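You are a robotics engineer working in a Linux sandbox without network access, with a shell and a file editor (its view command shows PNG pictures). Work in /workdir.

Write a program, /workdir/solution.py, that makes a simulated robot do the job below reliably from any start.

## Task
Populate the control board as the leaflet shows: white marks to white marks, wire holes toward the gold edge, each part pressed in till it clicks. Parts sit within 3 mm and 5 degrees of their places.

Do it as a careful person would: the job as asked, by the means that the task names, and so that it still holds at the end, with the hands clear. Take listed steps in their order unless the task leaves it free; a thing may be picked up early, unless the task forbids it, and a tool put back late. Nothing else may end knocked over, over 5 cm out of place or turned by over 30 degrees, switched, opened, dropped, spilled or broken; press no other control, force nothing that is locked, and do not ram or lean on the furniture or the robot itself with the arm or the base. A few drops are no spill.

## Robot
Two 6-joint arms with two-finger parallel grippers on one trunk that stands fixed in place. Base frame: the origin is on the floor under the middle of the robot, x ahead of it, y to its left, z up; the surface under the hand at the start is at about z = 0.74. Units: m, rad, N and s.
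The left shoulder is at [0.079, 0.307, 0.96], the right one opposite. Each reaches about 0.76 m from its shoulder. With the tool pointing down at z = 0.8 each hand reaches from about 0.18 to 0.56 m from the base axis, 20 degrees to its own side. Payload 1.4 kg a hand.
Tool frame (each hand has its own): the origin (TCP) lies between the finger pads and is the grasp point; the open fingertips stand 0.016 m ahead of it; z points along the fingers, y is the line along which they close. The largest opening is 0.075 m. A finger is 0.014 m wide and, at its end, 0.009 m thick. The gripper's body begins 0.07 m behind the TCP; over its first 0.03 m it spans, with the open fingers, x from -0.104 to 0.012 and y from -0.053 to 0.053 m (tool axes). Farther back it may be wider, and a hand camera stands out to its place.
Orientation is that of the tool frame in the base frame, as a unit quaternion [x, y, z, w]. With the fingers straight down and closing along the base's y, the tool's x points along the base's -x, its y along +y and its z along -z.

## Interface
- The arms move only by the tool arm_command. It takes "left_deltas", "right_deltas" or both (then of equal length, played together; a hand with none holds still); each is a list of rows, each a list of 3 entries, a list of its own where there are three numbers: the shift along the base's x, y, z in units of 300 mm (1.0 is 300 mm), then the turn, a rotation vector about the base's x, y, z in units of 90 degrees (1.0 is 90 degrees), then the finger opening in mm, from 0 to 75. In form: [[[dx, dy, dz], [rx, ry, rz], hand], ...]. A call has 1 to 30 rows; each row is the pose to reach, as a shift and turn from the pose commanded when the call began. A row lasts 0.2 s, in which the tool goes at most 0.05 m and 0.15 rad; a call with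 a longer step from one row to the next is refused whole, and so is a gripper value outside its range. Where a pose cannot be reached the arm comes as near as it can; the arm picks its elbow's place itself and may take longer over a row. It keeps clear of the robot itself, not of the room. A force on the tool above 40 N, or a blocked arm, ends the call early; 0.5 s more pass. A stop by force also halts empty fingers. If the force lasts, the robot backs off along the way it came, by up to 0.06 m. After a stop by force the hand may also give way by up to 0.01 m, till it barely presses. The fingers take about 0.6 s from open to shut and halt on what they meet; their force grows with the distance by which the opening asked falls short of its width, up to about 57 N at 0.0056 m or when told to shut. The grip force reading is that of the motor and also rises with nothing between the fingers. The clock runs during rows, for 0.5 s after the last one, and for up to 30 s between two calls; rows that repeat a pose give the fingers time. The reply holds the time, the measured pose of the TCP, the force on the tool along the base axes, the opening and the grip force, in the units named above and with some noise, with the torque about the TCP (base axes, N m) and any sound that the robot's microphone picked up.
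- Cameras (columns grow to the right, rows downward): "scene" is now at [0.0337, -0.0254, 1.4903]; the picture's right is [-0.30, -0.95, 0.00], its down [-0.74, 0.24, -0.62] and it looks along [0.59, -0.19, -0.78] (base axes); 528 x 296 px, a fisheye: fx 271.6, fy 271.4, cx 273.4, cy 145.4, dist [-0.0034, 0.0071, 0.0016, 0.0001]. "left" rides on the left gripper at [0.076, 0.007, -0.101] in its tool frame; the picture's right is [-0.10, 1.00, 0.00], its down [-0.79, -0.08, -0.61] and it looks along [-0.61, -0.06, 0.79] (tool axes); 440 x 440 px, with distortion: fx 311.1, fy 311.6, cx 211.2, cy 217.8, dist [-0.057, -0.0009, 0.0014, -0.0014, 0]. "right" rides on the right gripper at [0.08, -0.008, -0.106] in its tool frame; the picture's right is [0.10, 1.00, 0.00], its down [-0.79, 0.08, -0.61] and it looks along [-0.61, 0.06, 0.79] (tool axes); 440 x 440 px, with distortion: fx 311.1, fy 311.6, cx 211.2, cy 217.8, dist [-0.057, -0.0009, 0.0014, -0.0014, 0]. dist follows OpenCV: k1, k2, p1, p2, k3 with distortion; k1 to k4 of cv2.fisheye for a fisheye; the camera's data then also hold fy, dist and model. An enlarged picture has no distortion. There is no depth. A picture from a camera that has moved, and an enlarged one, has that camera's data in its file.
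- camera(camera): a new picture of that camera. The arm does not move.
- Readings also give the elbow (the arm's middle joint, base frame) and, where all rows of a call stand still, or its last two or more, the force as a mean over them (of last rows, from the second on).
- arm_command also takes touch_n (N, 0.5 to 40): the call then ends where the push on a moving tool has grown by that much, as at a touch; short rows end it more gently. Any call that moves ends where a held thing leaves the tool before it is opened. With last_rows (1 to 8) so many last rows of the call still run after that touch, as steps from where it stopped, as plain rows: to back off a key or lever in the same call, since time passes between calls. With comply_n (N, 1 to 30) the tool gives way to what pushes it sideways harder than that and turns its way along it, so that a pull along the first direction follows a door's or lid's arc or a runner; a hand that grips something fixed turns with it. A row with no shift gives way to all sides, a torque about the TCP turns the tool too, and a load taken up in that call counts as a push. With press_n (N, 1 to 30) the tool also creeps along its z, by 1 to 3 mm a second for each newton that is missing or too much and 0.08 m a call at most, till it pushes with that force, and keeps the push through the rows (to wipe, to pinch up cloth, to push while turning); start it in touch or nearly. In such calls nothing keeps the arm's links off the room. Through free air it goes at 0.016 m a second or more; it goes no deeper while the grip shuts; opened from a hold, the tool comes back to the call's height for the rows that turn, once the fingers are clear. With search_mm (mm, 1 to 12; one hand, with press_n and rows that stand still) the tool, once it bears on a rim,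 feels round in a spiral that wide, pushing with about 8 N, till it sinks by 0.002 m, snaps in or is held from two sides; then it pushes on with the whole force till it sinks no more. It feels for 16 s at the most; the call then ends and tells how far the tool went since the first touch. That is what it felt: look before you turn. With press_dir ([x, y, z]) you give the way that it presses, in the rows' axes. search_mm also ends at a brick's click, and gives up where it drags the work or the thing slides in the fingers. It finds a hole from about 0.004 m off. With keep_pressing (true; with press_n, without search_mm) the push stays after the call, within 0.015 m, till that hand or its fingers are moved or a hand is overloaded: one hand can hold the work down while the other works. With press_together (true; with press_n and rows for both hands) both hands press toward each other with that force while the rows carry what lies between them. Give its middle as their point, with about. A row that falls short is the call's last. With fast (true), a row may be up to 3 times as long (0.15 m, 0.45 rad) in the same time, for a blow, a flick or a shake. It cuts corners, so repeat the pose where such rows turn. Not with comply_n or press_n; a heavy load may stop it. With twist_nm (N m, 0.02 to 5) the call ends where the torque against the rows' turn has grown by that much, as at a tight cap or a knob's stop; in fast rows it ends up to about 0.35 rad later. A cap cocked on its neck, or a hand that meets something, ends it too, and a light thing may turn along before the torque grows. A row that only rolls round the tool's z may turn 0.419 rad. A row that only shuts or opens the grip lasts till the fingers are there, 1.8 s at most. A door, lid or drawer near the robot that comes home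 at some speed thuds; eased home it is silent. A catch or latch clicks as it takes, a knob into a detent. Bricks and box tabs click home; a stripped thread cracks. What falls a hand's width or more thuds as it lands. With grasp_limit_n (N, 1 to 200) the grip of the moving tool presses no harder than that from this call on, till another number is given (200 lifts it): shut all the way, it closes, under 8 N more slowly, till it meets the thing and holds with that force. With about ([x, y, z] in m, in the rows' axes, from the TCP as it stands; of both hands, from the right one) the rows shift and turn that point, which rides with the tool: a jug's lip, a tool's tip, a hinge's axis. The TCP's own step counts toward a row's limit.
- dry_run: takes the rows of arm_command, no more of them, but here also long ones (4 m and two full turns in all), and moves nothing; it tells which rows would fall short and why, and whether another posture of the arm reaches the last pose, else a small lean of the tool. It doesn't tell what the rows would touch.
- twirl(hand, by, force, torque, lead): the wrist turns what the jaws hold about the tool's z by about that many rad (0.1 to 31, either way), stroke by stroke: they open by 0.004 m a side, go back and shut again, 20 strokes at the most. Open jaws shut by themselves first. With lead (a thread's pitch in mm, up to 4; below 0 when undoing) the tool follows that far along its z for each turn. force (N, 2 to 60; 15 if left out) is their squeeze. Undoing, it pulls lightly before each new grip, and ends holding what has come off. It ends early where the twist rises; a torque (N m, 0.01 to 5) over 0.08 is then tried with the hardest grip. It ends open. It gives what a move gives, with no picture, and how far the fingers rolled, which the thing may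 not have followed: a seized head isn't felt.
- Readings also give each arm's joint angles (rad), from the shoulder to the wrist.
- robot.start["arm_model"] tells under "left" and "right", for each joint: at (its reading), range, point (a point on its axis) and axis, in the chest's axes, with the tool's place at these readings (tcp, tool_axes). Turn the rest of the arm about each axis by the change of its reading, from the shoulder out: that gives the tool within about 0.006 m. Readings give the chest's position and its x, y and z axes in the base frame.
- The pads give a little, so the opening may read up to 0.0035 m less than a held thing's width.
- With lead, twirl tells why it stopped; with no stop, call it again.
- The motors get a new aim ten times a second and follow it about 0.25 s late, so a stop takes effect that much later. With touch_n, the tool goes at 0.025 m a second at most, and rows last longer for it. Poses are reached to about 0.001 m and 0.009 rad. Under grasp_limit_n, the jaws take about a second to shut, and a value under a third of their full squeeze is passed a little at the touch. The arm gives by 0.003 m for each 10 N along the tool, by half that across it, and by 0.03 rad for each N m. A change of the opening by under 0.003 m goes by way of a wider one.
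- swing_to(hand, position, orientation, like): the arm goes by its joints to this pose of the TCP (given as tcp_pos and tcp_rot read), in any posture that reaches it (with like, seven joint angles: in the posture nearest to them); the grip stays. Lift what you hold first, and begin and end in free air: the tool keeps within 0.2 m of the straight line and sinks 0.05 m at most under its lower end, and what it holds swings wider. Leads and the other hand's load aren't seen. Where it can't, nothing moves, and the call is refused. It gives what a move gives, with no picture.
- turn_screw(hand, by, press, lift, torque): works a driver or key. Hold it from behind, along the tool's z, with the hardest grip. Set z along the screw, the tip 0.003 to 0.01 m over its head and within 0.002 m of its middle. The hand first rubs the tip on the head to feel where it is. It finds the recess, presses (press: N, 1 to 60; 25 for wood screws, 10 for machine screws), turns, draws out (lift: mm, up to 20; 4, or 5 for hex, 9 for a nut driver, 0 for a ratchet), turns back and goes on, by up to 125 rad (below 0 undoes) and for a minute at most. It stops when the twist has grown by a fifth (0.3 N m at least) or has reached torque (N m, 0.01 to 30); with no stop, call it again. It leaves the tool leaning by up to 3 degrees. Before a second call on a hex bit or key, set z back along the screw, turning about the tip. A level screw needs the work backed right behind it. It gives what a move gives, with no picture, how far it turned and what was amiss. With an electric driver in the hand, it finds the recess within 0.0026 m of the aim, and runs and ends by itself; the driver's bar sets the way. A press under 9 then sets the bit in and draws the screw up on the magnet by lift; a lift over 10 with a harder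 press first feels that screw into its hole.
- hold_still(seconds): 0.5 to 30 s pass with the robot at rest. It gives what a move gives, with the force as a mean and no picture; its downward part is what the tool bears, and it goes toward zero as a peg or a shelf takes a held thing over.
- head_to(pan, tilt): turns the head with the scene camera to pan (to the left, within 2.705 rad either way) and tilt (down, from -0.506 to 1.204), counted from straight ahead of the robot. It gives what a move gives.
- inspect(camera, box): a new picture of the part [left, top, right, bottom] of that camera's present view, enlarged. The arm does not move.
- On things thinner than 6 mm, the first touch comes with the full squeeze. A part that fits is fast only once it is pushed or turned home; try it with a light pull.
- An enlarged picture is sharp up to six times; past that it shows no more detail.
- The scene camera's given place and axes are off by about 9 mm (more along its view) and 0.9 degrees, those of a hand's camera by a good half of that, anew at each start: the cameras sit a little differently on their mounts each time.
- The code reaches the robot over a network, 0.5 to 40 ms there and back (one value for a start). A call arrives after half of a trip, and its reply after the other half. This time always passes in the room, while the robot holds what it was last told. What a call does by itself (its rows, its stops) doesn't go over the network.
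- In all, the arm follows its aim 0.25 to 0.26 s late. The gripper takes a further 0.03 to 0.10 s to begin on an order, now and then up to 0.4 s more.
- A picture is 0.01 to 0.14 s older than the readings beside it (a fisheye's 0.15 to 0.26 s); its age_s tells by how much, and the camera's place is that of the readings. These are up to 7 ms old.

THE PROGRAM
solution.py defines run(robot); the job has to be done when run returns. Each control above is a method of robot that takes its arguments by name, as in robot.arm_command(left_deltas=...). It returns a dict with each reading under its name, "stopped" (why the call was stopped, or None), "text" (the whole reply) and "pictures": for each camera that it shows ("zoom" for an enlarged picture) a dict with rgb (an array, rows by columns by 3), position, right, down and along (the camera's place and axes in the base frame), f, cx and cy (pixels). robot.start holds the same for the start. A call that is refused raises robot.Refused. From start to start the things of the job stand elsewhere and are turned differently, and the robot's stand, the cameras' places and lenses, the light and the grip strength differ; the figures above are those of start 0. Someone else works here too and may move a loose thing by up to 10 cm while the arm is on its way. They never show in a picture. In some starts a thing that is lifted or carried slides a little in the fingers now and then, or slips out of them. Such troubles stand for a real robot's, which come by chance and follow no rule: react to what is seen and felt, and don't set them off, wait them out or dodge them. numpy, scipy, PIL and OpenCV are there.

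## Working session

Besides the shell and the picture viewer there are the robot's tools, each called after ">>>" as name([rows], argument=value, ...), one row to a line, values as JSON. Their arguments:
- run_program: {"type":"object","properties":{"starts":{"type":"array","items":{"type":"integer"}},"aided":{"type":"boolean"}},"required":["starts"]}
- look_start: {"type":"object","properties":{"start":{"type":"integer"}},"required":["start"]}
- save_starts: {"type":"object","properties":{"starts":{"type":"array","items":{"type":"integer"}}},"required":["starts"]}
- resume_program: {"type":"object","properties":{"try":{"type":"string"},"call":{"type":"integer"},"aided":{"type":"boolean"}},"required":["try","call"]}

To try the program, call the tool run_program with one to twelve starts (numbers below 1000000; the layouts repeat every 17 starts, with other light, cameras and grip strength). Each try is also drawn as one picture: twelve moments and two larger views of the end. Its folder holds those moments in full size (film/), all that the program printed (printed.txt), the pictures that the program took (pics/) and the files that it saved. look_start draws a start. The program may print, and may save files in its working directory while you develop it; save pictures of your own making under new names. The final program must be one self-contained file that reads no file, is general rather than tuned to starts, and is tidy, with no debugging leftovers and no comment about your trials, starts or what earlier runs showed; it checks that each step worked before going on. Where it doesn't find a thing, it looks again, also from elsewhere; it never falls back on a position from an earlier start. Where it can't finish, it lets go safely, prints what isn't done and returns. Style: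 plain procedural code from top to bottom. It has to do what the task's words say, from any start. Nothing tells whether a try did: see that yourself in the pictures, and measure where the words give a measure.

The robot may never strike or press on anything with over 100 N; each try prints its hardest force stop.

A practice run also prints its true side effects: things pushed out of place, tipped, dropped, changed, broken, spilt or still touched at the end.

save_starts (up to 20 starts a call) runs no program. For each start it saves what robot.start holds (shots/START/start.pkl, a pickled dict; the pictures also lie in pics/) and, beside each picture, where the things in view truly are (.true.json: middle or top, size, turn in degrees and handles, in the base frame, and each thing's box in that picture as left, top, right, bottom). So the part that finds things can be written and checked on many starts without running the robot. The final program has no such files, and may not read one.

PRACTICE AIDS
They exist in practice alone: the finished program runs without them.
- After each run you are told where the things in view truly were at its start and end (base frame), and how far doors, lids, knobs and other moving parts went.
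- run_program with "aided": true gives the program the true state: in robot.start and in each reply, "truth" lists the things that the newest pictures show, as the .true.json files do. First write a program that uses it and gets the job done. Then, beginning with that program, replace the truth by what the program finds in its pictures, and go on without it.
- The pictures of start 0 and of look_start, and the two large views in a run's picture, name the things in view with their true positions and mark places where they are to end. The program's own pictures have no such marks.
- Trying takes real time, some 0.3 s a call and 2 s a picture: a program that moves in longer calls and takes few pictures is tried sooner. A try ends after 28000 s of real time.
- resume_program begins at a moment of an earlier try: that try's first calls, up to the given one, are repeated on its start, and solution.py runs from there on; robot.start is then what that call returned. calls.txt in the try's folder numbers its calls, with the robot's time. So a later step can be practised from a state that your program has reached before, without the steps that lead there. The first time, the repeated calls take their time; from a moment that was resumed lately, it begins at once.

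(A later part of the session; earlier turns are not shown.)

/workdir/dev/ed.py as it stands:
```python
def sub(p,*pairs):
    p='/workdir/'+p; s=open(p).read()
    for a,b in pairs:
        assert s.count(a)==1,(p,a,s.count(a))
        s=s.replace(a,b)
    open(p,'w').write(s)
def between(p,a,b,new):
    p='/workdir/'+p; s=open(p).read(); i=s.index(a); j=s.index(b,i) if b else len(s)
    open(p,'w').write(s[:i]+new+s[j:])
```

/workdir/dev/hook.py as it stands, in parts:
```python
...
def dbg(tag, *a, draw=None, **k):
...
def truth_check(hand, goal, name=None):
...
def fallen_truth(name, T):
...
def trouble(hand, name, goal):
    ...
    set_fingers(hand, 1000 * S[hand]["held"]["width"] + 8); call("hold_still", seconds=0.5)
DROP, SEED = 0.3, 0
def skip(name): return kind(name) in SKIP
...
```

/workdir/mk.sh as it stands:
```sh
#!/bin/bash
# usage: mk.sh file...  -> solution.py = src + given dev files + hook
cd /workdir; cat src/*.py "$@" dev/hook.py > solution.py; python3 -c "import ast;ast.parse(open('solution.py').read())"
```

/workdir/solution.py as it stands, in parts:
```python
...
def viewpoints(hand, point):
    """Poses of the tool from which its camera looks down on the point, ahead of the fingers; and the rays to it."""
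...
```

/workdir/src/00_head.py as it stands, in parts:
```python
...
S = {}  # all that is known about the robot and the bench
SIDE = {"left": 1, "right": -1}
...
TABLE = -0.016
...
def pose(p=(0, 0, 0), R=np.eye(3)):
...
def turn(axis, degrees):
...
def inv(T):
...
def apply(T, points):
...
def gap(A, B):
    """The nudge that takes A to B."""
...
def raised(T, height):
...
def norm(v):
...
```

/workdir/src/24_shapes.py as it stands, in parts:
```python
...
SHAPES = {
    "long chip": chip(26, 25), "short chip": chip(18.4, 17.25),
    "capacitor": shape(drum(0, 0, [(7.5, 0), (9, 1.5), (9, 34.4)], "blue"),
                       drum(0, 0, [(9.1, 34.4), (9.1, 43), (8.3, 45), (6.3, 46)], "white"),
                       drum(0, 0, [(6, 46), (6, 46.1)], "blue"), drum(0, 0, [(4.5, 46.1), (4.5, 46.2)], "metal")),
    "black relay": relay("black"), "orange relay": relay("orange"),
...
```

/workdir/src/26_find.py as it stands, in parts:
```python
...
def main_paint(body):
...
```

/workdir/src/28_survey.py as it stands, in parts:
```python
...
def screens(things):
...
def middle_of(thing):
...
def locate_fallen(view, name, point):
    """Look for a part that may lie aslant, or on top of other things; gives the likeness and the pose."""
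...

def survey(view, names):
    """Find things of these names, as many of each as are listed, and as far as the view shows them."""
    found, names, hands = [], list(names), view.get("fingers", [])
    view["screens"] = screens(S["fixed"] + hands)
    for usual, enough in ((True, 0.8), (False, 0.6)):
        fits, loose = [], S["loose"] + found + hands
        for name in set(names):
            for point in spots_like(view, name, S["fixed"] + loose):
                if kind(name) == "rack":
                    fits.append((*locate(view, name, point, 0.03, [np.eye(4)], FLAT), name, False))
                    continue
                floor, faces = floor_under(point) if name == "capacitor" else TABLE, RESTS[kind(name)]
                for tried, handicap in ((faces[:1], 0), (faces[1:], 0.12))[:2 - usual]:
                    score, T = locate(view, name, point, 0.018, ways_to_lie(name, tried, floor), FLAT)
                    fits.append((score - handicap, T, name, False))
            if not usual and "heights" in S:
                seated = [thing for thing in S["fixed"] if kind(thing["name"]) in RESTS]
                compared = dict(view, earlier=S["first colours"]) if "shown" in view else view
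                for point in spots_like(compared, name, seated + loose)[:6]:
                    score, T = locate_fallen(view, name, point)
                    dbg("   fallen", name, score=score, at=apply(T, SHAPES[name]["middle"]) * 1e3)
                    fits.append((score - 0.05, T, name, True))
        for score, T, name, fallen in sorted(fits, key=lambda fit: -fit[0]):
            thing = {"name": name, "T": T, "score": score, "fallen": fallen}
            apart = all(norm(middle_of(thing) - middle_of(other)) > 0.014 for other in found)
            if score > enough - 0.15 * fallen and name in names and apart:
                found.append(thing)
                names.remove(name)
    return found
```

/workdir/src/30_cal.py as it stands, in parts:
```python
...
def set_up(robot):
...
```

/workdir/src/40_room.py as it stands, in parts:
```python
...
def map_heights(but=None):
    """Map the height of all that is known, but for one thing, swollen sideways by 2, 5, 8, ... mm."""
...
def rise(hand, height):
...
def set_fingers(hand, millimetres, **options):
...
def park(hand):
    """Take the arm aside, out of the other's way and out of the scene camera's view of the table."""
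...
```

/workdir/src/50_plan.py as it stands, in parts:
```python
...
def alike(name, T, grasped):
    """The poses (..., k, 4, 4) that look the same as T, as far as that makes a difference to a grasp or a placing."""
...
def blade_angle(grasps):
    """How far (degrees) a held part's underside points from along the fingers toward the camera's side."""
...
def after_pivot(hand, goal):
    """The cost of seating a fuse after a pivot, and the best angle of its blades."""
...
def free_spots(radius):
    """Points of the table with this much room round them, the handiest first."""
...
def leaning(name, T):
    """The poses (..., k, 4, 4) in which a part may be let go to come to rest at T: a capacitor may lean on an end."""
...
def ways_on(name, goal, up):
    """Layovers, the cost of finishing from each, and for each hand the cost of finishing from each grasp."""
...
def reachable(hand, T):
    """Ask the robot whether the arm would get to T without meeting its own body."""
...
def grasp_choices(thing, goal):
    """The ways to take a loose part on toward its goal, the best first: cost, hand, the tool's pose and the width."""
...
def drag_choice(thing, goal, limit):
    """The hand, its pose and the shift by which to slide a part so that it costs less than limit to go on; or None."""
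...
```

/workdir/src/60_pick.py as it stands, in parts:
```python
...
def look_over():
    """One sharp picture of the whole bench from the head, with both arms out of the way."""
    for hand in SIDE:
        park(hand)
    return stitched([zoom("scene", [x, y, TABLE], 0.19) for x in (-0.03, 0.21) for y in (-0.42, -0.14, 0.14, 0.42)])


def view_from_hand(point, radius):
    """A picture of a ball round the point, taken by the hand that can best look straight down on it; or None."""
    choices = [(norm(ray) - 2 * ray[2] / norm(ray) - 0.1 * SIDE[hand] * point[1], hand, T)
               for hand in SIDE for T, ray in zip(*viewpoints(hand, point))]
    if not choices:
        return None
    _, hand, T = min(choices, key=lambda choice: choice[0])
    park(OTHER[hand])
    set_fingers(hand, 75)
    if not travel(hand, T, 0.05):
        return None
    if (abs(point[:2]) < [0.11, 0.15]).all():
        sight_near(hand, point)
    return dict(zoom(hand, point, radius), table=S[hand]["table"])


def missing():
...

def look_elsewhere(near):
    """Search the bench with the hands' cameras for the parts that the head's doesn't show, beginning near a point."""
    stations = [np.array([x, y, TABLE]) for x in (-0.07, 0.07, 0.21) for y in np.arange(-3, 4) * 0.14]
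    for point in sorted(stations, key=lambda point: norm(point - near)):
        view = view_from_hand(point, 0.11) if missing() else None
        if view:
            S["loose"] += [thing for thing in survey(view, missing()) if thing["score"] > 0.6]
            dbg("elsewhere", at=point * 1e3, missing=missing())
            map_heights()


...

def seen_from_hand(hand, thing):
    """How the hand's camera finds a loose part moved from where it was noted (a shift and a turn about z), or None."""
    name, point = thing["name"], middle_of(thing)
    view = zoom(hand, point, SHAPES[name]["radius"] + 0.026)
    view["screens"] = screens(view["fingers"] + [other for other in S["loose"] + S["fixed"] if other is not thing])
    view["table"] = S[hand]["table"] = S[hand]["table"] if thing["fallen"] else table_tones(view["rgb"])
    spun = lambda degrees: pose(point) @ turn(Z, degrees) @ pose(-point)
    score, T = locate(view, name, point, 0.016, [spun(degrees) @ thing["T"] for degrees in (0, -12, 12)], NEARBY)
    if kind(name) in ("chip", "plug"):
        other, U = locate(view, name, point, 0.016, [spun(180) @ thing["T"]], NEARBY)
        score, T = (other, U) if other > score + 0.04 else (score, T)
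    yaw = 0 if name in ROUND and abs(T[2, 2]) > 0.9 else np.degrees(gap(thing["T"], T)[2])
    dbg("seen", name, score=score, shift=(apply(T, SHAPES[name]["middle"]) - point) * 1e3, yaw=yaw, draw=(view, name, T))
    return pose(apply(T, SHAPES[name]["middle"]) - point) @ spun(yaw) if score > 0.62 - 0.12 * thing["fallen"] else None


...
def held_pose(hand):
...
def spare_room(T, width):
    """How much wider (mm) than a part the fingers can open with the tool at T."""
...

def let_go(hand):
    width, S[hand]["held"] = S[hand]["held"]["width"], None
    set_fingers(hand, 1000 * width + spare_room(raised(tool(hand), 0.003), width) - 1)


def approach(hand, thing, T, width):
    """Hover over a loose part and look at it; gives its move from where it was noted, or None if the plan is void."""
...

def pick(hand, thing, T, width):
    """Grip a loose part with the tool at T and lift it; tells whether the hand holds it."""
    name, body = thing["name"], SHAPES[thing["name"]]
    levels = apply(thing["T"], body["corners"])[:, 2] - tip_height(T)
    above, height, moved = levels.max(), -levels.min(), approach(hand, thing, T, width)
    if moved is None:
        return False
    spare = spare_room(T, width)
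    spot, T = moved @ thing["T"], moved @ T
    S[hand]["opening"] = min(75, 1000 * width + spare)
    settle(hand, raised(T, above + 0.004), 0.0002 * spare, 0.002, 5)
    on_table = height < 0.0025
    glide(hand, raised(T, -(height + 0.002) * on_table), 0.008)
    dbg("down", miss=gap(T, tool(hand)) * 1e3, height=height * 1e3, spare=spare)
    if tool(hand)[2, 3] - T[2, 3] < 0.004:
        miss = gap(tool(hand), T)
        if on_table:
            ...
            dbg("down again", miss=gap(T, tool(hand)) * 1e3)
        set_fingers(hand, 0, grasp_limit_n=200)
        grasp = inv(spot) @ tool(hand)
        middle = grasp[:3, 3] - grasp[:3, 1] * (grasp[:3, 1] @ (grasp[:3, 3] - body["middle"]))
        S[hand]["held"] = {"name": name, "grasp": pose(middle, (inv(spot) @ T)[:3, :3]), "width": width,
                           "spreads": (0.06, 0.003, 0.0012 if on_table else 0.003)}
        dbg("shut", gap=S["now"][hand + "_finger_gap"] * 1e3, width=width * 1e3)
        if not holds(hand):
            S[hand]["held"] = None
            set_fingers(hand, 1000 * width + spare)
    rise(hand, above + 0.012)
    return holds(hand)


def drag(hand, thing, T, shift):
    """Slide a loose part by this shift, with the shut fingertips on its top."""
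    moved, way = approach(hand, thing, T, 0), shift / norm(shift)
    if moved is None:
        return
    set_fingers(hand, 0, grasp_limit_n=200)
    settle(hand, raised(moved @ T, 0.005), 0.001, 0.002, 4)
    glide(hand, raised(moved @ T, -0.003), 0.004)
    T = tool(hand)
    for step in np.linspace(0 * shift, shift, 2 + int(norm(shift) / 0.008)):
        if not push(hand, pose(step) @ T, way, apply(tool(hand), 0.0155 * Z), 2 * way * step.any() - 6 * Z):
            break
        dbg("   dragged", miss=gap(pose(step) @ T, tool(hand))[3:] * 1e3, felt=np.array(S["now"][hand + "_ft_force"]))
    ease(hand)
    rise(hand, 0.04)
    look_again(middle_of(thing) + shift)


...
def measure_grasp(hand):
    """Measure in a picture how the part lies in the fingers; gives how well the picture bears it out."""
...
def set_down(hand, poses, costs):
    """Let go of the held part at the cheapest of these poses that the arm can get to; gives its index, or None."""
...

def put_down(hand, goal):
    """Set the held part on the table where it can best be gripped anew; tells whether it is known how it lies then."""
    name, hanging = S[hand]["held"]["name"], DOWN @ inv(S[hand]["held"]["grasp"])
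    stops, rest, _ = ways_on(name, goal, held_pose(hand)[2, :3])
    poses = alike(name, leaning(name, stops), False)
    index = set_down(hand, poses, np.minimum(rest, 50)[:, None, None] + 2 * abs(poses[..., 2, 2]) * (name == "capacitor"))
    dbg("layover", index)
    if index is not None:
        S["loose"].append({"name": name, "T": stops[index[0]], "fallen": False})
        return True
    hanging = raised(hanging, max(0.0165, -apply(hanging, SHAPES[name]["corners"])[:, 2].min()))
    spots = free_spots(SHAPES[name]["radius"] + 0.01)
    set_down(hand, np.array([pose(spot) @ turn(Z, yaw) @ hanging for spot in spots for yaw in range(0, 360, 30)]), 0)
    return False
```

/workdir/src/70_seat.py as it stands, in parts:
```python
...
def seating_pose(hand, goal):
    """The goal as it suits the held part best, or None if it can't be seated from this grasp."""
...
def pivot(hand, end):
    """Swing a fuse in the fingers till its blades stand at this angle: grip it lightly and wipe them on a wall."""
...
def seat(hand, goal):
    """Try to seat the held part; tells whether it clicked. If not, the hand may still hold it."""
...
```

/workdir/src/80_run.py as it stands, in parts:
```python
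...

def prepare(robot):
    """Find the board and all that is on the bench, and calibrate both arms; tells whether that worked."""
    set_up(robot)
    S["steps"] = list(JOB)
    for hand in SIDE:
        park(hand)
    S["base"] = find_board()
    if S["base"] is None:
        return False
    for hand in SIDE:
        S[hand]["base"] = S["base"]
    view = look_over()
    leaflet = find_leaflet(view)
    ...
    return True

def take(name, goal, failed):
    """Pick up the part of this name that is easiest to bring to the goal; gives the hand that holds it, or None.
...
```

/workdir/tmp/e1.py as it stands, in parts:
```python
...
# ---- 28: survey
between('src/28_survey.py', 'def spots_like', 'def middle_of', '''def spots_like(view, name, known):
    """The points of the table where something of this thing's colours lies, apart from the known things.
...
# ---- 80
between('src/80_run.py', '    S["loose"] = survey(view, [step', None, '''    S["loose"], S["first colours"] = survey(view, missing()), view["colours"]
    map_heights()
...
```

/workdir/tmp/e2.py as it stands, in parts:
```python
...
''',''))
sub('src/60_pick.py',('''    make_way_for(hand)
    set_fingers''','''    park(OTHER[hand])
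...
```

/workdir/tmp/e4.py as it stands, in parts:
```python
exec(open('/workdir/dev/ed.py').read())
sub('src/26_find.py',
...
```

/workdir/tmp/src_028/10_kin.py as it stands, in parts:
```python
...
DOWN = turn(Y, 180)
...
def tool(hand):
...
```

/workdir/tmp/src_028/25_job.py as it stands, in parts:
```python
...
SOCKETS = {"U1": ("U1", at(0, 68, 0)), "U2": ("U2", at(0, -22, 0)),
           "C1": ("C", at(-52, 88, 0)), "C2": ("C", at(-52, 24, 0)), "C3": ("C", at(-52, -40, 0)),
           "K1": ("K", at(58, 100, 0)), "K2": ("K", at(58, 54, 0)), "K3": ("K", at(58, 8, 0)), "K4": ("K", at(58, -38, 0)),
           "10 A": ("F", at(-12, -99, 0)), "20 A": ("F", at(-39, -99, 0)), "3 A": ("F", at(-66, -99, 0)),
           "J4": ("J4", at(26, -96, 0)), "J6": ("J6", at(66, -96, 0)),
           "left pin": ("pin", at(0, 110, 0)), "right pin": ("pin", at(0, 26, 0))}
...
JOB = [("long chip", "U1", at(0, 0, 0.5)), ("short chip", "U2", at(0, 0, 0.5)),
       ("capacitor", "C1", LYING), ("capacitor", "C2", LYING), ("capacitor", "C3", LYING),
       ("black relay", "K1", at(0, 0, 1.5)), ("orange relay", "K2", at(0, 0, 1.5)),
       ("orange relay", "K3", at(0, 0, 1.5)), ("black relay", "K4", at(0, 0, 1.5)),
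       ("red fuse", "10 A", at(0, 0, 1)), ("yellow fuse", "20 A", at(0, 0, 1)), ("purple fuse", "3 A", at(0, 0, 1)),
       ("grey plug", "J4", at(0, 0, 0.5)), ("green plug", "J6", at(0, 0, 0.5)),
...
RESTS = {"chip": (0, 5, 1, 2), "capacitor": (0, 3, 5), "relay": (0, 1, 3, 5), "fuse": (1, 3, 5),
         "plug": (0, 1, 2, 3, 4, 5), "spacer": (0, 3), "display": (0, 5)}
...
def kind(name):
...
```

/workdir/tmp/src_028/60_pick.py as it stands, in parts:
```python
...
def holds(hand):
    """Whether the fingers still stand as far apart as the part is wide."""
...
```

```bash
cd /workdir && cp -r src tmp/src_031 && python3 - <<'E'
exec(open('dev/ed.py').read())
sub('src/28_survey.py',
 ('def survey(view, names):\n    """Find things of these names, as many of each as are listed, and as far as the view shows them."""',
  'def survey(view, names, mistaken=()):\n    """Find things of these names, as many of each as are listed, as far as the view shows them; but not the mistaken ones."""'),
 ('''                seated = [thing for thing in S["fixed"] if kind(thing["name"]) in RESTS]
''','''                hiding = (*RESTS, "leaflet", "rack" * (main_paint(SHAPES[name]) == "black"))
                seated = [thing for thing in S["fixed"] if kind(thing["name"]) in hiding]
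'''),
 ('''            apart = all(norm(middle_of(thing) - middle_of(other)) > 0.014 for other in found)
''','''            others = found + [other for other in mistaken if other["name"] == name]
            apart = all(norm(middle_of(thing) - middle_of(other)) > 0.014 for other in others)
'''))
between('src/60_pick.py','def look_elsewhere','def seen_from_hand','''def confirmed(thing):
    """Look from a hand at a part that seems to have fallen, and note how it lies; tells whether it is there."""
    name = thing["name"]
    view = view_from_hand(middle_of(thing), SHAPES[name]["radius"] + 0.03)
    if not view:
        return False
    map_heights(but=thing)
    view["screens"] = screens(view["fingers"] + S["fixed"])
    score, thing["T"] = locate_fallen(view, name, middle_of(thing))
    dbg("closer", name, score=score, at=middle_of(thing) * 1e3, up=thing["T"][2, :3], draw=(view, name, thing["T"]))
    fallen_truth(name, thing["T"])
    return score > 0.63


def search(view):
    """Note the missing parts that the view shows."""
    mistaken = []
    for _ in range(3):
        found = survey(view, missing(), mistaken)
        dbg("survey", [(t["name"], round(float(t["score"]), 2)) for t in found if t["score"] < 0.8 or t["fallen"]])
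        S["loose"] += found
        map_heights()
        count = len(mistaken)
        for thing in found:
            as_seen = dict(thing)
            if thing["fallen"] and not confirmed(thing):
                mistaken.append(as_seen)
                S["loose"] = [other for other in S["loose"] if other is not thing]
            map_heights()
        if len(mistaken) == count:
            return


def look_elsewhere(near):
    """Search the bench with the hands' cameras for the parts that the head's doesn't show, beginning near a point."""
    stations = [np.array([x, y, TABLE]) for x in (-0.07, 0.07, 0.21) for y in np.arange(-3, 4) * 0.14]
    for point in sorted(stations, key=lambda point: norm(point - near)):
        view = view_from_hand(point, 0.11) if missing() else None
        if view:
            search(view)
            dbg("elsewhere", at=point * 1e3, missing=missing())


def look_again(near):
    """Find all parts that aren't seated yet anew; near is where the last one was."""
    map_heights()
    view, S["loose"] = look_over(), []
    map_heights()
    search(view)
    look_elsewhere(near)


''')
sub('src/60_pick.py',
 ('''    width, S[hand]["held"] = S[hand]["held"]["width"], None
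''','''    width, S[hand]["held"] = max(S[hand]["held"]["width"], S["now"][hand + "_finger_gap"] + 0.001), None
'''),
 ('''            S[hand]["held"] = None
            set_fingers(hand, 1000 * width + spare)
''','''            let_go(hand)
'''))
between('src/60_pick.py','def put_down',None,'''def put_down(hand, goal):
    """Set the held part on the table where it can best be gripped anew; tells whether that worked."""
    name = S[hand]["held"]["name"]
    stops, rest, _ = ways_on(name, goal, held_pose(hand)[2, :3])
    poses = alike(name, leaning(name, stops), False)
    index = set_down(hand, poses, np.minimum(rest, 50)[:, None, None] + 2 * abs(poses[..., 2, 2]) * (name == "capacitor"))
    dbg("layover", index)
    if index is not None:
        S["loose"].append({"name": name, "T": stops[index[0]], "fallen": False})
    return index is not None


def empty(hand):
    """If anything is left between the fingers, lower it onto free table just as it hangs there."""
    held, opening = S[hand]["held"], S["now"][hand + "_finger_gap"]
    if held and opening > 0.0015:
        held["width"] = held["width"] if holds(hand) else opening + 0.001
        body, hanging = SHAPES[held["name"]], DOWN @ inv(held["grasp"])
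        hanging = raised(hanging, max(0.0165, -apply(hanging, body["corners"])[:, 2].min()))
        spots = free_spots(body["radius"] + 0.01)
        set_down(hand, np.array([pose(spot) @ turn(Z, yaw) @ hanging for spot in spots for yaw in range(0, 360, 30)]), 0)
    if S["now"][hand + "_finger_gap"] <= 0.0015:
        S[hand]["held"] = None
''')
between('src/80_run.py','def take',None,'''def next_move(name, goal, failed):
    """The best way on with a part of this name: hand, part, the tool's pose, the grasp's width and a shift; or None.

    A part that has fallen comes first. One that lies in too tight a place isn't gripped, but slid out by the shift.
    """
    things = [thing for thing in S["loose"] if thing["name"] == name]
    things = [thing for thing in things if thing["fallen"]] or things
    choices = [(cost + 3.5 * sum(norm(gap(T, other) * [1, 1, 1, 30, 30, 30]) < 0.35 for other in failed), hand, T, width, thing)
               for thing in things for cost, hand, T, width in grasp_choices(thing, goal)]
    choices.sort(key=lambda choice: choice[0])
    cost, hand, T, width, thing = next((choice for choice in choices if reachable(*choice[1:3])), [np.inf] + [None] * 4)
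    for tight in things if cost > 9 else []:
        choice = drag_choice(tight, goal, min(cost - 3, 99))
        if choice:
            return choice[0], tight, choice[1], 0, choice[2]
    if thing is None:
        dbg("no choice", len(choices))
        return None
    dbg("choice", hand, cost=cost, tilt=np.degrees(np.arctan2(T[2, 0], -T[2, 2])), width=width * 1e3, at=middle_of(thing) * 1e3)
    return hand, thing, T, width, None


def carry(hand, goal):
    """Seat the held part, or else set it down for a better grasp; tells whether it is seated."""
    held = S[hand]["held"]
    if kind(held["name"]) == "fuse":
        measure_grasp(hand)
        truth_check(hand, np.eye(4))
        for _ in range(4 if held["width"] == 0.019 else 0):
            angle = blade_angle(held["grasp"])
            if holds(hand) and -30 < angle < 90 and (angle > 36 or seating_pose(hand, goal) is None):
                pivot(hand, after_pivot(hand, goal)[1])
    trouble(hand, held["name"], goal)
    if holds(hand) and seating_pose(hand, goal) is not None and seat(hand, seating_pose(hand, goal)):
        return True
    if not (holds(hand) and put_down(hand, goal)):
        dbg("LOST")
        empty(hand)
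        rise(hand, 0.04)
        look_again(tool(hand)[:3, 3])
    return False


def place(name, goal):
    """Bring a part of this name to the goal, gripping it anew as often as that takes; tells whether it is seated."""
    failed, looks = [], 0
    for _ in range(14):
        move = next_move(name, goal, failed)
        if move is None:
            looks += 1
            if looks > 2:
                break
            look_again(goal[:3, 3])
            continue
        hand, thing, T, width, shift = move
        moved = approach(hand, thing, T, width)
        if moved is None:
            continue
        if shift is not None:
            drag(hand, moved @ T, shift)
            look_again(middle_of(thing) + shift)
        elif pick(hand, thing, T, width, moved):
            S["loose"] = [other for other in S["loose"] if other is not thing]
            if carry(hand, goal):
                return True
        else:
            failed.append(T)
            empty(hand)
            look_again(middle_of(thing))
        if S[hand]["held"]:
            break
    return False


def run(robot):
    set_up(robot)
    S["steps"] = list(JOB)
    try:
        ready = prepare()
        if not ready:
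            print("The board could not be seen well enough to work on it.")
        while ready and S["steps"]:
            name, socket_name, position = S["steps"][0]
            goal = SOCKETS[socket_name][1] @ position
            dbg("=====", name)
            if not place(name, goal):
                break
            S["fixed"].append({"name": name, "T": goal})
            del S["steps"][0]
    except robot.Refused as refusal:
        print("The robot refused a call:", refusal)
    for name, socket_name, _ in S["steps"]:
        print(f"Not done: the {name} is not seated at {socket_name}.")
    if "heights" in S:
        map_heights()
        for hand in SIDE:
            empty(hand)
            park(hand)
''')
sub('src/80_run.py',('def prepare(robot):','def prepare():'),('''    set_up(robot)
    S["steps"] = list(JOB)
    for hand in SIDE:
        park''','''    for hand in SIDE:
        park'''))
sub('src/60_pick.py',
 ('''def pick(hand, thing, T, width):
    """Grip a loose part with the tool at T and lift it; tells whether the hand holds it."""''','''def pick(hand, thing, T, width, moved):
    """Grip a loose part with the tool at T, both moved as just seen, and lift it; tells whether the hand holds it."""'''),
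 ('''    above, height, moved = levels.max(), -levels.min(), approach(hand, thing, T, width)
    if moved is None:
        return False
    spare = spare_room(T, width)
''','''    above, height, spare = levels.max(), -levels.min(), spare_room(T, width)
'''),
 ('''def drag(hand, thing, T, shift):
    """Slide a loose part by this shift, with the shut fingertips on its top."""
    moved, way = approach(hand, thing, T, 0), shift / norm(shift)
    if moved is None:
        return
''','''def drag(hand, T, shift):
    """Slide a loose part by this shift, with the shut fingertips set on its top at T."""
    way = shift / norm(shift)
'''),
 ('raised(moved @ T, 0.005)','raised(T, 0.005)'),('raised(moved @ T, -0.003)','raised(T, -0.003)'),
 ('''    rise(hand, 0.04)
    look_again(middle_of(thing) + shift)
''','''    rise(hand, 0.04)
'''))
sub('dev/hook.py',('DROP, SEED = 0.3, 0','DROP, SEED = 0, 0'))
E
./mk.sh; cat src/20_board.py | sed -n 1,122p
```

```text
# ---------------------------------------------------------------- pictures, and the board as a landmark

# The vias of the board's print (x, y in 0.01 mm).
VIAS = np.array([pair.split(",") + [0] for pair in """
    -7768,10765 -7418,-10113 -7418,-9695 -6028,-4310 -5968,-3039 -5935,1274 -5768,-6045 -5694,-4068 -4808,-9690
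    -4655,8392 -4654,1550 -4622,9641 -4562,-2937 -4531,-5935 -4396,1433 -4201,-842 -4096,5133 -3950,5840 -3917,10003
    -3843,5374 -3694,1724 -3550,-5538 -3507,11184 -3482,4342 -3452,10090 -3446,-4371 -3364,9203 -3320,5605
    -3300,6673 -3243,414 -3229,8021 -3160,2882 -3032,11067 -2957,-1977 -2811,9733 -2798,-3548 -2787,9953 -2727,-2181
    -2712,-336 -2701,4981 -2699,10251 -2686,146 -2669,-1680 -2596,-769 -2593,3265 -2539,-6591 -2413,2721 -2376,-2533
    -2362,-3471 -2340,-147 -2317,-3787 -2311,-1833 -2275,-9514 -2268,5416 -2220,-4103 -2217,-2922 -2152,1854
    -2017,9473 -1986,-7086 -1984,-6570 -1924,-6460 -1903,-3622 -1891,673 -1869,3004 -1783,6910 -1680,-4722
    -1644,-2699 -1618,2380 -1495,-6701 -1479,894 -1445,1337 -1440,-4947 -1312,2628 -1269,3032 -1244,204 -1184,-5110
    -1059,11274 -988,10922 -870,-6423 -435,2606 -151,1605 190,1939 223,-6590 1104,3526 1282,-9787 1334,-9553
    1348,-4892 1415,69 1418,1462 1469,-9764 1476,11372 1494,-9518 1558,695 1664,11081 1831,8825 2143,6114 2154,-6376
    2156,-616 2174,-5818 2220,4870 2359,744 2636,4347 2809,-1357 2966,-2510 2969,5822 2987,946 3037,-6989 3058,-4939
    3229,-2458 3380,9650 3557,9876 3569,-517 3610,-1462 3758,-5136 3789,5341 3821,4331 3827,-6317 3885,3099
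    3891,9492 4035,6886 4148,-899 4334,-1647 4412,-1402 4471,1081 4613,11179 4627,8272 4690,8416 4754,7204 5127,7398
    5360,-1284 5455,3699 5534,2733 5708,2649 5938,8307 6848,-2098 7115,7547
    """.split()], float) * 1e-5
VIA_TREE = cKDTree(VIAS)


def given_pose(picture):
    return pose(picture["position"], np.array([picture["right"], picture["down"], picture["along"]]).T)


def project(view, points):
    d = apply(inv(view["T"]), points)
    return d[..., :2] / d[..., 2:] * view["f"] + view["c"]


def on_plane(view, pixels, height):
    rays = np.c_[(pixels - view["c"]) / view["f"], np.ones(len(pixels))] @ view["T"][:3, :3].T
    eye = view["T"][:3, 3]
    return eye + rays * (height - eye[2]) / rays[:, 2:]


def pixel_slopes(view, points, pivot):
    """How the pixels of points move (n, 2, 6) when the points are nudged about the pivot."""
    d = apply(inv(view["T"]), points)
    A = np.zeros((len(d), 2, 3))
    A[:, 0, 0] = A[:, 1, 1] = 1 / d[:, 2]
    A[:, :, 2] = -d[:, :2] / d[:, 2:] ** 2
    A = view["f"] * A @ view["T"][:3, :3].T
    return np.concatenate([np.cross((points - pivot)[:, None], A), A], 2)


def top_view(view, corner, size, step, height):
    """The picture as seen from straight above; the row grows toward -x and the column toward -y."""
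    K = np.array([[view["f"], 0, view["c"][0]], [0, view["f"], view["c"][1]], [0, 0, 1]])
    grid = np.c_[-step * Y, -step * X, np.r_[corner, height] - view["T"][:3, 3]]
    shape = round(size[1] / step), round(size[0] / step)
    return cv2.warpPerspective(view["rgb"], K @ view["T"][:3, :3].T @ grid, shape,
                               flags=cv2.INTER_CUBIC | cv2.WARP_INVERSE_MAP)


def bright_dots(view):
    """The pixels of small bright dots on green ground, the clearest first."""
    step, corner = 0.00025, np.array([0.1, 0.14])
    top = top_view(view, corner, 2 * corner, step, 0).astype(np.float32)
    red, green, blue = cv2.split(top)
    soft = cv2.GaussianBlur(red, (0, 0), 2.4)
    xx, yy, xy = (cv2.Sobel(soft, -1, *order) for order in ((2, 0), (0, 2), (1, 1)))
    peak = -(xx + yy) / 2 - np.hypot((xx - yy) / 2, xy)
    ground = cv2.blur(np.float32((green > 1.06 * red + 3) & (green > 1.06 * blue)), (21, 21)) > 0.55
    i, j = np.nonzero(((peak == cv2.dilate(peak, np.ones((5, 5)))) & (peak > 2.3) & ground)[1:-1, 1:-1])
    best = np.argsort(-peak[i + 1, j + 1])[:220]
    i, j = i[best] + 1, j[best] + 1
    fine = [(a - b) / (2 * (a + b - 2 * peak[i, j]) - 1e-9)
            for a, b in ((peak[i - 1, j], peak[i + 1, j]), (peak[i, j - 1], peak[i, j + 1]))]
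    return project(view, np.c_[corner - step * np.c_[i + fine[0], j + fine[1]], 0 * i])


def fit_vias(view, pixels, pairs, prior, doubt, tolerances):
    """Move the view's camera till its dots lie on vias; gives the view, its covariance and the matches' count."""
    view, weight = dict(view), np.linalg.inv(doubt)
    for tolerance in tolerances:
        if pairs is None:
            distance, index = VIA_TREE.query(on_plane(view, pixels, 0), distance_upper_bound=tolerance)
            pairs = VIAS[index[distance < 1]], pixels[distance < 1]
        (points, seen), pairs = pairs, None
        for _ in range(3):
            miss = project(view, points) - seen
            J = -pixel_slopes(view, points, view["T"][:3, 3]).reshape(-1, 6)
            w = np.repeat(1 / (0.3 ** 2 + 0.3 * (miss ** 2).sum(1)), 2)
            H = J.T @ (J * w[:, None]) + weight
            view["T"] = nudge(view["T"], -np.linalg.solve(H, J.T @ (w * miss.ravel()) + weight @ gap(prior, view["T"])))
    return view, np.linalg.inv(H), int((norm(miss) < 0.7).sum())


def register(view, doubt, reach):
    """Find the camera's pose from the vias in its picture, which may lie up to reach from where they are expected.

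    Gives the corrected view and its covariance, or None.
    """
    pixels = bright_dots(view)
    dots, guesses = on_plane(view, pixels, 0), []
    for dot in dots[:30]:
        near = norm(dots - dot) < 0.03
        anchors = VIAS[norm(VIAS - dot) < reach]
        if near.sum() < 5 or not len(anchors):
            continue
        for degrees in (-6, -3, 0, 3, 6) if reach > 0.01 else (0,):
            for scale in (0.93, 1, 1.07) if reach > 0.01 else (1,):
                pattern = scale * apply(turn(Z, degrees), dots[near] - dot)
                distance, index = VIA_TREE.query(anchors[:, None] + pattern, distance_upper_bound=0.0015)
                score = np.exp(-(distance / 0.001) ** 2).sum(1)
                k = score.argmax()
                guesses.append((score[k], (VIAS[index[k][distance[k] < 1]], pixels[near][distance[k] < 1])))
    fits = [fit_vias(view, pixels, pairs, view["T"], doubt, (0, 0.0015, 0.001, 0.0006))
            for _, pairs in sorted(guesses, key=lambda guess: -guess[0])[:8]]
    if not fits:
        return None
    best = max(fits, key=lambda fit: fit[2])[0]
    best, cover, count = fit_vias(best, bright_dots(best), None, view["T"], doubt, (0.0007, 0.0005))
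    return (best, cover) if count >= (20 if reach > 0.01 else 10) else None


def spread(radians, metres):
    return np.diag(np.repeat([radians, metres], 3) ** 2)
```

```bash
cd /workdir && cat src/30_cal.py; sed -n 40,86p src/10_kin.py
```

```text
# ---------------------------------------------------------------- cameras and calibration

def call(name, **arguments):
    reply = getattr(S["robot"], name)(**arguments)
    if "left_tcp_pos" in reply:
        S["now"] = reply
    heard = str(reply.get("heard"))
    S["clicks"] += ("snap" in heard or "click" in heard) - ("pop" in heard)
    return reply


def enlarge(camera, middle, half):
    """An enlarged picture round a pixel of the camera's plain view, with the camera's pose as best known."""
    height, width = S["lens"][camera]["rgb"].shape[:2]
    u, v = np.clip(middle, half, [width - half, height - half]).astype(int).tolist()
    picture = call("inspect", camera=camera, box=[u - half, v - half, u + half, v + half])["pictures"]["zoom"]
    T = S["scene"] if camera == "scene" else tool(camera) @ S[camera]["mount"]
    view = {"rgb": picture["rgb"], "f": picture["f"], "c": np.array([picture["cx"], picture["cy"]]), "T": T}
    return dict(view, given=given_pose(picture)) if camera == "scene" else dict(view, fingers=fingers(camera))


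def zoom(camera, point, radius):
    """An enlarged picture that shows a ball of this radius round the point."""
    lens = S["lens"][camera]
    d = apply(inv(S["scene"] if camera == "scene" else tool(camera) @ S[camera]["mount"]), point)
    slope = norm(d[:2]) / d[2] + 1e-9
    bent = np.arctan(slope) if camera == "scene" else slope * (1 + lens["dist"][0] * slope ** 2)
    middle = [lens["cx"], lens["cy"]] + lens["f"] * d[:2] / d[2] * bent / slope
    height, width = lens["rgb"].shape[:2]
    return enlarge(camera, middle, int(np.clip(lens["f"] * radius / norm(d), width / 12, height / 2)))


def find_board():
    """Aim the head at the bench and fix the scene camera's pose, and roughly the robot's, from the board."""
    for pan, tilt in ((0, 1.0), (0.15, 1.1), (-0.15, 0.9)):
        call("head_to", pan=pan, tilt=tilt)
        red, green, blue = cv2.split(np.float32(call("camera", camera="scene")["pictures"]["scene"]["rgb"]))
        mask = np.uint8((green > 1.3 * red) & (green > 1.15 * blue))
        count, _, stats, middles = cv2.connectedComponentsWithStats(cv2.morphologyEx(mask, cv2.MORPH_CLOSE, np.ones((7, 7))))
        if count < 2:
            continue
        view = enlarge("scene", middles[1 + stats[1:, cv2.CC_STAT_AREA].argmax()], 52)
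        view["T"] = view["given"]
        middle = on_plane(view, np.array([view["rgb"].shape[1::-1]]) / 2, 0.74 - TABLE)[0]
        view["T"] = pose(-middle) @ view["given"]
        found = register(view, spread(0.03, 0.03), 0.04)
        if found:
            S["scene"] = found[0]["T"]
            eye = S["scene"][:3, 3] - view["given"][:3, 3]
            return pose([eye[0], eye[1], TABLE - 0.74])
    return None


def calibrate(hand):
    """Fit the joints' offsets, the camera's mount and the arm's base to all of this hand's views of the board."""
    arm = S[hand]
    weight = np.diag(1 / np.repeat([0.012, 0.05, 0.012, 0.009, 0.012, 0.015], 3) ** 2)
    for rest in (3, 2, 1, 0):
        arm["offsets"] = arm["fit"][:6]
        arm["mount"] = nudge(arm["given mount"], arm["fit"][6:12])
        arm["base"] = nudge(S["base"] @ pose(CHEST), arm["fit"][12:]) @ pose(-CHEST)
        H, slope = weight.copy(), -weight @ arm["fit"]
        for q, seen, cover in arm["views"] if rest else []:
            T, axes, points = forward(hand, q + arm["offsets"] + sag(q))
            eye = T @ arm["mount"]
            J = np.zeros((6, 18))
            J[:, :6] = np.c_[axes, np.cross(axes, eye[:3, 3] - points)].T
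            J[:3, 6:9] = J[3:, 9:12] = T[:3, :3]
            J[:, 12:] = np.eye(6)
            J[3:, 12:15] = np.cross(np.eye(3), eye[:3, 3] - CHEST).T
            trust = np.linalg.inv(cover + 0.0012 ** 2 * J[:, :6] @ J[:, :6].T + spread(0.001, 0.0003))
            miss = gap(arm["base"] @ eye, seen)
            trust /= 1 + miss @ trust @ miss / 30
            H, slope = H + J.T @ trust @ J, slope + J.T @ trust @ miss
        arm["fit"] = arm["fit"] + bool(rest) * np.linalg.solve(H, slope)


def sight_board(hand, point, radius):
    """Measure the hand camera's pose from the vias round a point of the board, and make the arm's model agree."""
    arm = S[hand]
    view = zoom(hand, point, radius)
    known = len(arm["views"]) > 7
    found = register(view, spread(0.01, 0.003) if known else spread(0.06, 0.02), 0.009 if known else 0.04)
    if found:
        arm["views"].append((joints(hand), found[0]["T"], found[1]))
        calibrate(hand)
        model, doubt = tool(hand) @ arm["mount"], spread(0.002, 0.001)
        best = nudge(model, doubt @ np.linalg.solve(doubt + found[1], gap(model, found[0]["T"])))
        arm["base"] = best @ inv(model) @ arm["base"]
    return bool(found)


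def sight_near(hand, point):
    """Sight the board close to a point, or farther inward if too few vias show there."""
    return any(sight_board(hand, point * [share, share, 0], radius) for share, radius in ((0.8, 0.06), (0.6, 0.11), (0.3, 0.08)))


def fingers(hand):
    half = S["now"][hand + "_finger_gap"] / 2
    return [{"name": name, "T": tool(hand) @ pose(s * half * Y), "margin": 0.0012} for name, s in (("finger +", 1), ("finger -", -1))]


def viewpoints(hand, point):
    """Poses of the tool from which its camera looks down on the point, ahead of the fingers; and the rays to it."""
    chance, eye = np.random.default_rng(1), S[hand]["mount"][:3, 3]
    poses = np.array([pose(point, rot(np.r_[chance.normal(0, 0.35, 2), 0])) @ turn(Z, chance.uniform(-180, 180)) @ DOWN
                      @ pose(-eye - chance.uniform(0.2, 0.33) * np.array([-0.4, 0, 0.92])) for _ in range(600)])
    rays = (poses @ S[hand]["mount"])[:, :3, 3] - point
    good = (room(hand, poses) > 0.2) & (clearance(poses, 0.075, 2) > 0.06) & (rays[:, 2] > 0.7 * norm(rays))
    return poses[good], rays[good]


def learn_arm(hand):
    """Look at the board in postures that differ as much as they can; tells whether enough of these views served."""
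    point = 0.02 * SIDE[hand] * Y
    poses = viewpoints(hand, point)[0]
    angles, done = joints_for(hand, poses) * [2, 2, 2, 1.5, 1.5, 0.6], []
    for count in (10, 4, 4):
        chosen = [] if done else [norm(angles - angles.mean(0)).argmin()]
        while len(chosen) < count:
            chosen.append(norm(angles[:, None] - angles[done + chosen]).min(1).argmax())
        while chosen:
            done.append(min(chosen, key=lambda i: norm(joints_for(hand, poses[i]) - joints(hand))))
            chosen.remove(done[-1])
            if travel(hand, poses[done[-1]], 0.04):
                sight_board(hand, point, 0.085)
        if len(S[hand]["views"]) > 7:
            return True
    return False


def set_up(robot):
    start = robot.start
    S.update(robot=robot, now=start, lens=start["pictures"], scene=np.eye(4), clicks=0, loose=[],
             fixed=[{"name": "frame", "T": np.eye(4)}])
    for hand in SIDE:
        mount = inv(read_pose(hand)) @ given_pose(start["pictures"][hand])
        S[hand] = {"base": np.eye(4), "offsets": np.zeros(6), "fit": np.zeros(18), "views": [], "mount": mount,
                   "given mount": mount, "opening": 75, "held": None, "aim": joints(hand)}
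    shoulder = np.arctan2(r, h) - np.arctan2(fore * np.sin(bend), upper + fore * np.cos(bend))
    elbow = bend + np.arctan2(0.06, 0.245)
    return np.stack([-s * a, shoulder, elbow, np.pi + b - shoulder - elbow, np.pi / 2 + s * c, s * d], -1)


def sag(q):
    """How far the wrist's joints give under the gripper's weight."""
    return np.sin(q[..., 1:4].sum(-1, keepdims=True)) * [0, 0, 0, 0.017, 0, 0] + np.cos(q) * [0, 0, 0, 0, 0.008, 0]


def tool_at(hand, q):
    """Where the tool truly is when the motors read q."""
    arm = S[hand]
    return arm["base"] @ forward(hand, q + arm["offsets"] + sag(q))[0]


def joints_for(hand, T):
    """What the motors read when the tool truly is at T."""
    arm = S[hand]
    q = backward(hand, inv(arm["base"]) @ T) - arm["offsets"]
    return q - sag(q - sag(q))


def as_read(hand, T):
    """The pose that the robot reads when the tool truly is at T."""
    return forward(hand, joints_for(hand, T))[0]


def room(hand, T):
    """How far (rad) the joints stay from their ends and the arm from its full stretch; below 0 out of reach."""
    q = joints_for(hand, T)
    ends = np.minimum(q - LOW, HIGH - q).min(-1)
    return np.nan_to_num(np.minimum(ends, np.minimum(q[..., 2] - 0.4, 2.85 - q[..., 2]) / 2), nan=-1)


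def joints(hand):
    return np.delete(S["now"][hand + "_joint angles"], 2)


def tool(hand):
    return tool_at(hand, joints(hand))


def read_pose(hand):
    now = S["now"]
    return pose(now[hand + "_tcp_pos"], Rotation.from_quat(now[hand + "_tcp_rot"]).as_matrix())
```

```bash
cd /workdir && python3 - <<'E'
exec(open('dev/ed.py').read())
sub('src/60_pick.py',('''               for hand in SIDE for T, ray in zip(*viewpoints(hand, point))]''','''               for hand in SIDE if not S[hand]["held"] for T, ray in zip(*viewpoints(hand, point))]'''))
E
./mk.sh; python3 -m pyflakes solution.py 2>/dev/null | head; cat dev/sum.py
```

```text
import sys,glob,re,collections
for d in sorted(glob.glob('/workdir/runs/%s_start*'%sys.argv[1]),key=lambda d:int(d.split('start')[1])):
    L=[l.split() for l in open(d+'/dbg.txt')]; parts=[]; cur=None
    for l in L:
        if l[1]=='=====': cur=collections.Counter(); cur['name']=''.join(w[:3] for w in l[2:]); cur['n']=l[0]; parts.append(cur)
        elif cur is not None:
            k=l[1]
            if k=='!': k='pop' if 'pop' in l[2] else 'snap' if l[2]=='snap' else 'reach' if 'reach' in ' '.join(l) else 'stop' if l[2]=='None' else l[2]
            if k=='left': k='noclick' if 'False' in l[2] else 'ok'
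            if k=='board' and 'False' in l[2]: k='nosight'
            if k=='grasp':
                ch=[float(x) for x in re.findall(r'-?[\d.]+(?:e[-+]\d+)?',' '.join(l).split('change=')[1])]
                if (ch[3]**2+ch[5]**2)**.5>4.5: cur['slid']+=1
                if float(l[2].split('=')[1])<0.5: cur['lowscore']+=1
            cur[k]+=1
    out=[]
    for p in parts:
        f=['%s%d'%(k,p[k]) for k,lim in (('noclick',0),('pop',0),('LOST',0),('wiggle',0),('regrip',0),('stop',0),('reach',0),('survey',0),('nosight',1),('slid',0),('lowscore',0),('pivot',1),('layover',1),('snap',1),('entered',6),('thumb',0),('DROP',0),('closer',0),('elsewhere',0),('thud',0),('drag',0)) if p[k]>lim]
        if not p['ok'] and not p['noclick']: f.append('FAILED')
        if f: out.append('%s@%s:%s'%(p['name'],p['n'],','.join(f)))
    print(d.split('/')[-1],len(parts),' '.join(out),'|',open(d+'/printed.txt').read().strip()[-200:])
```

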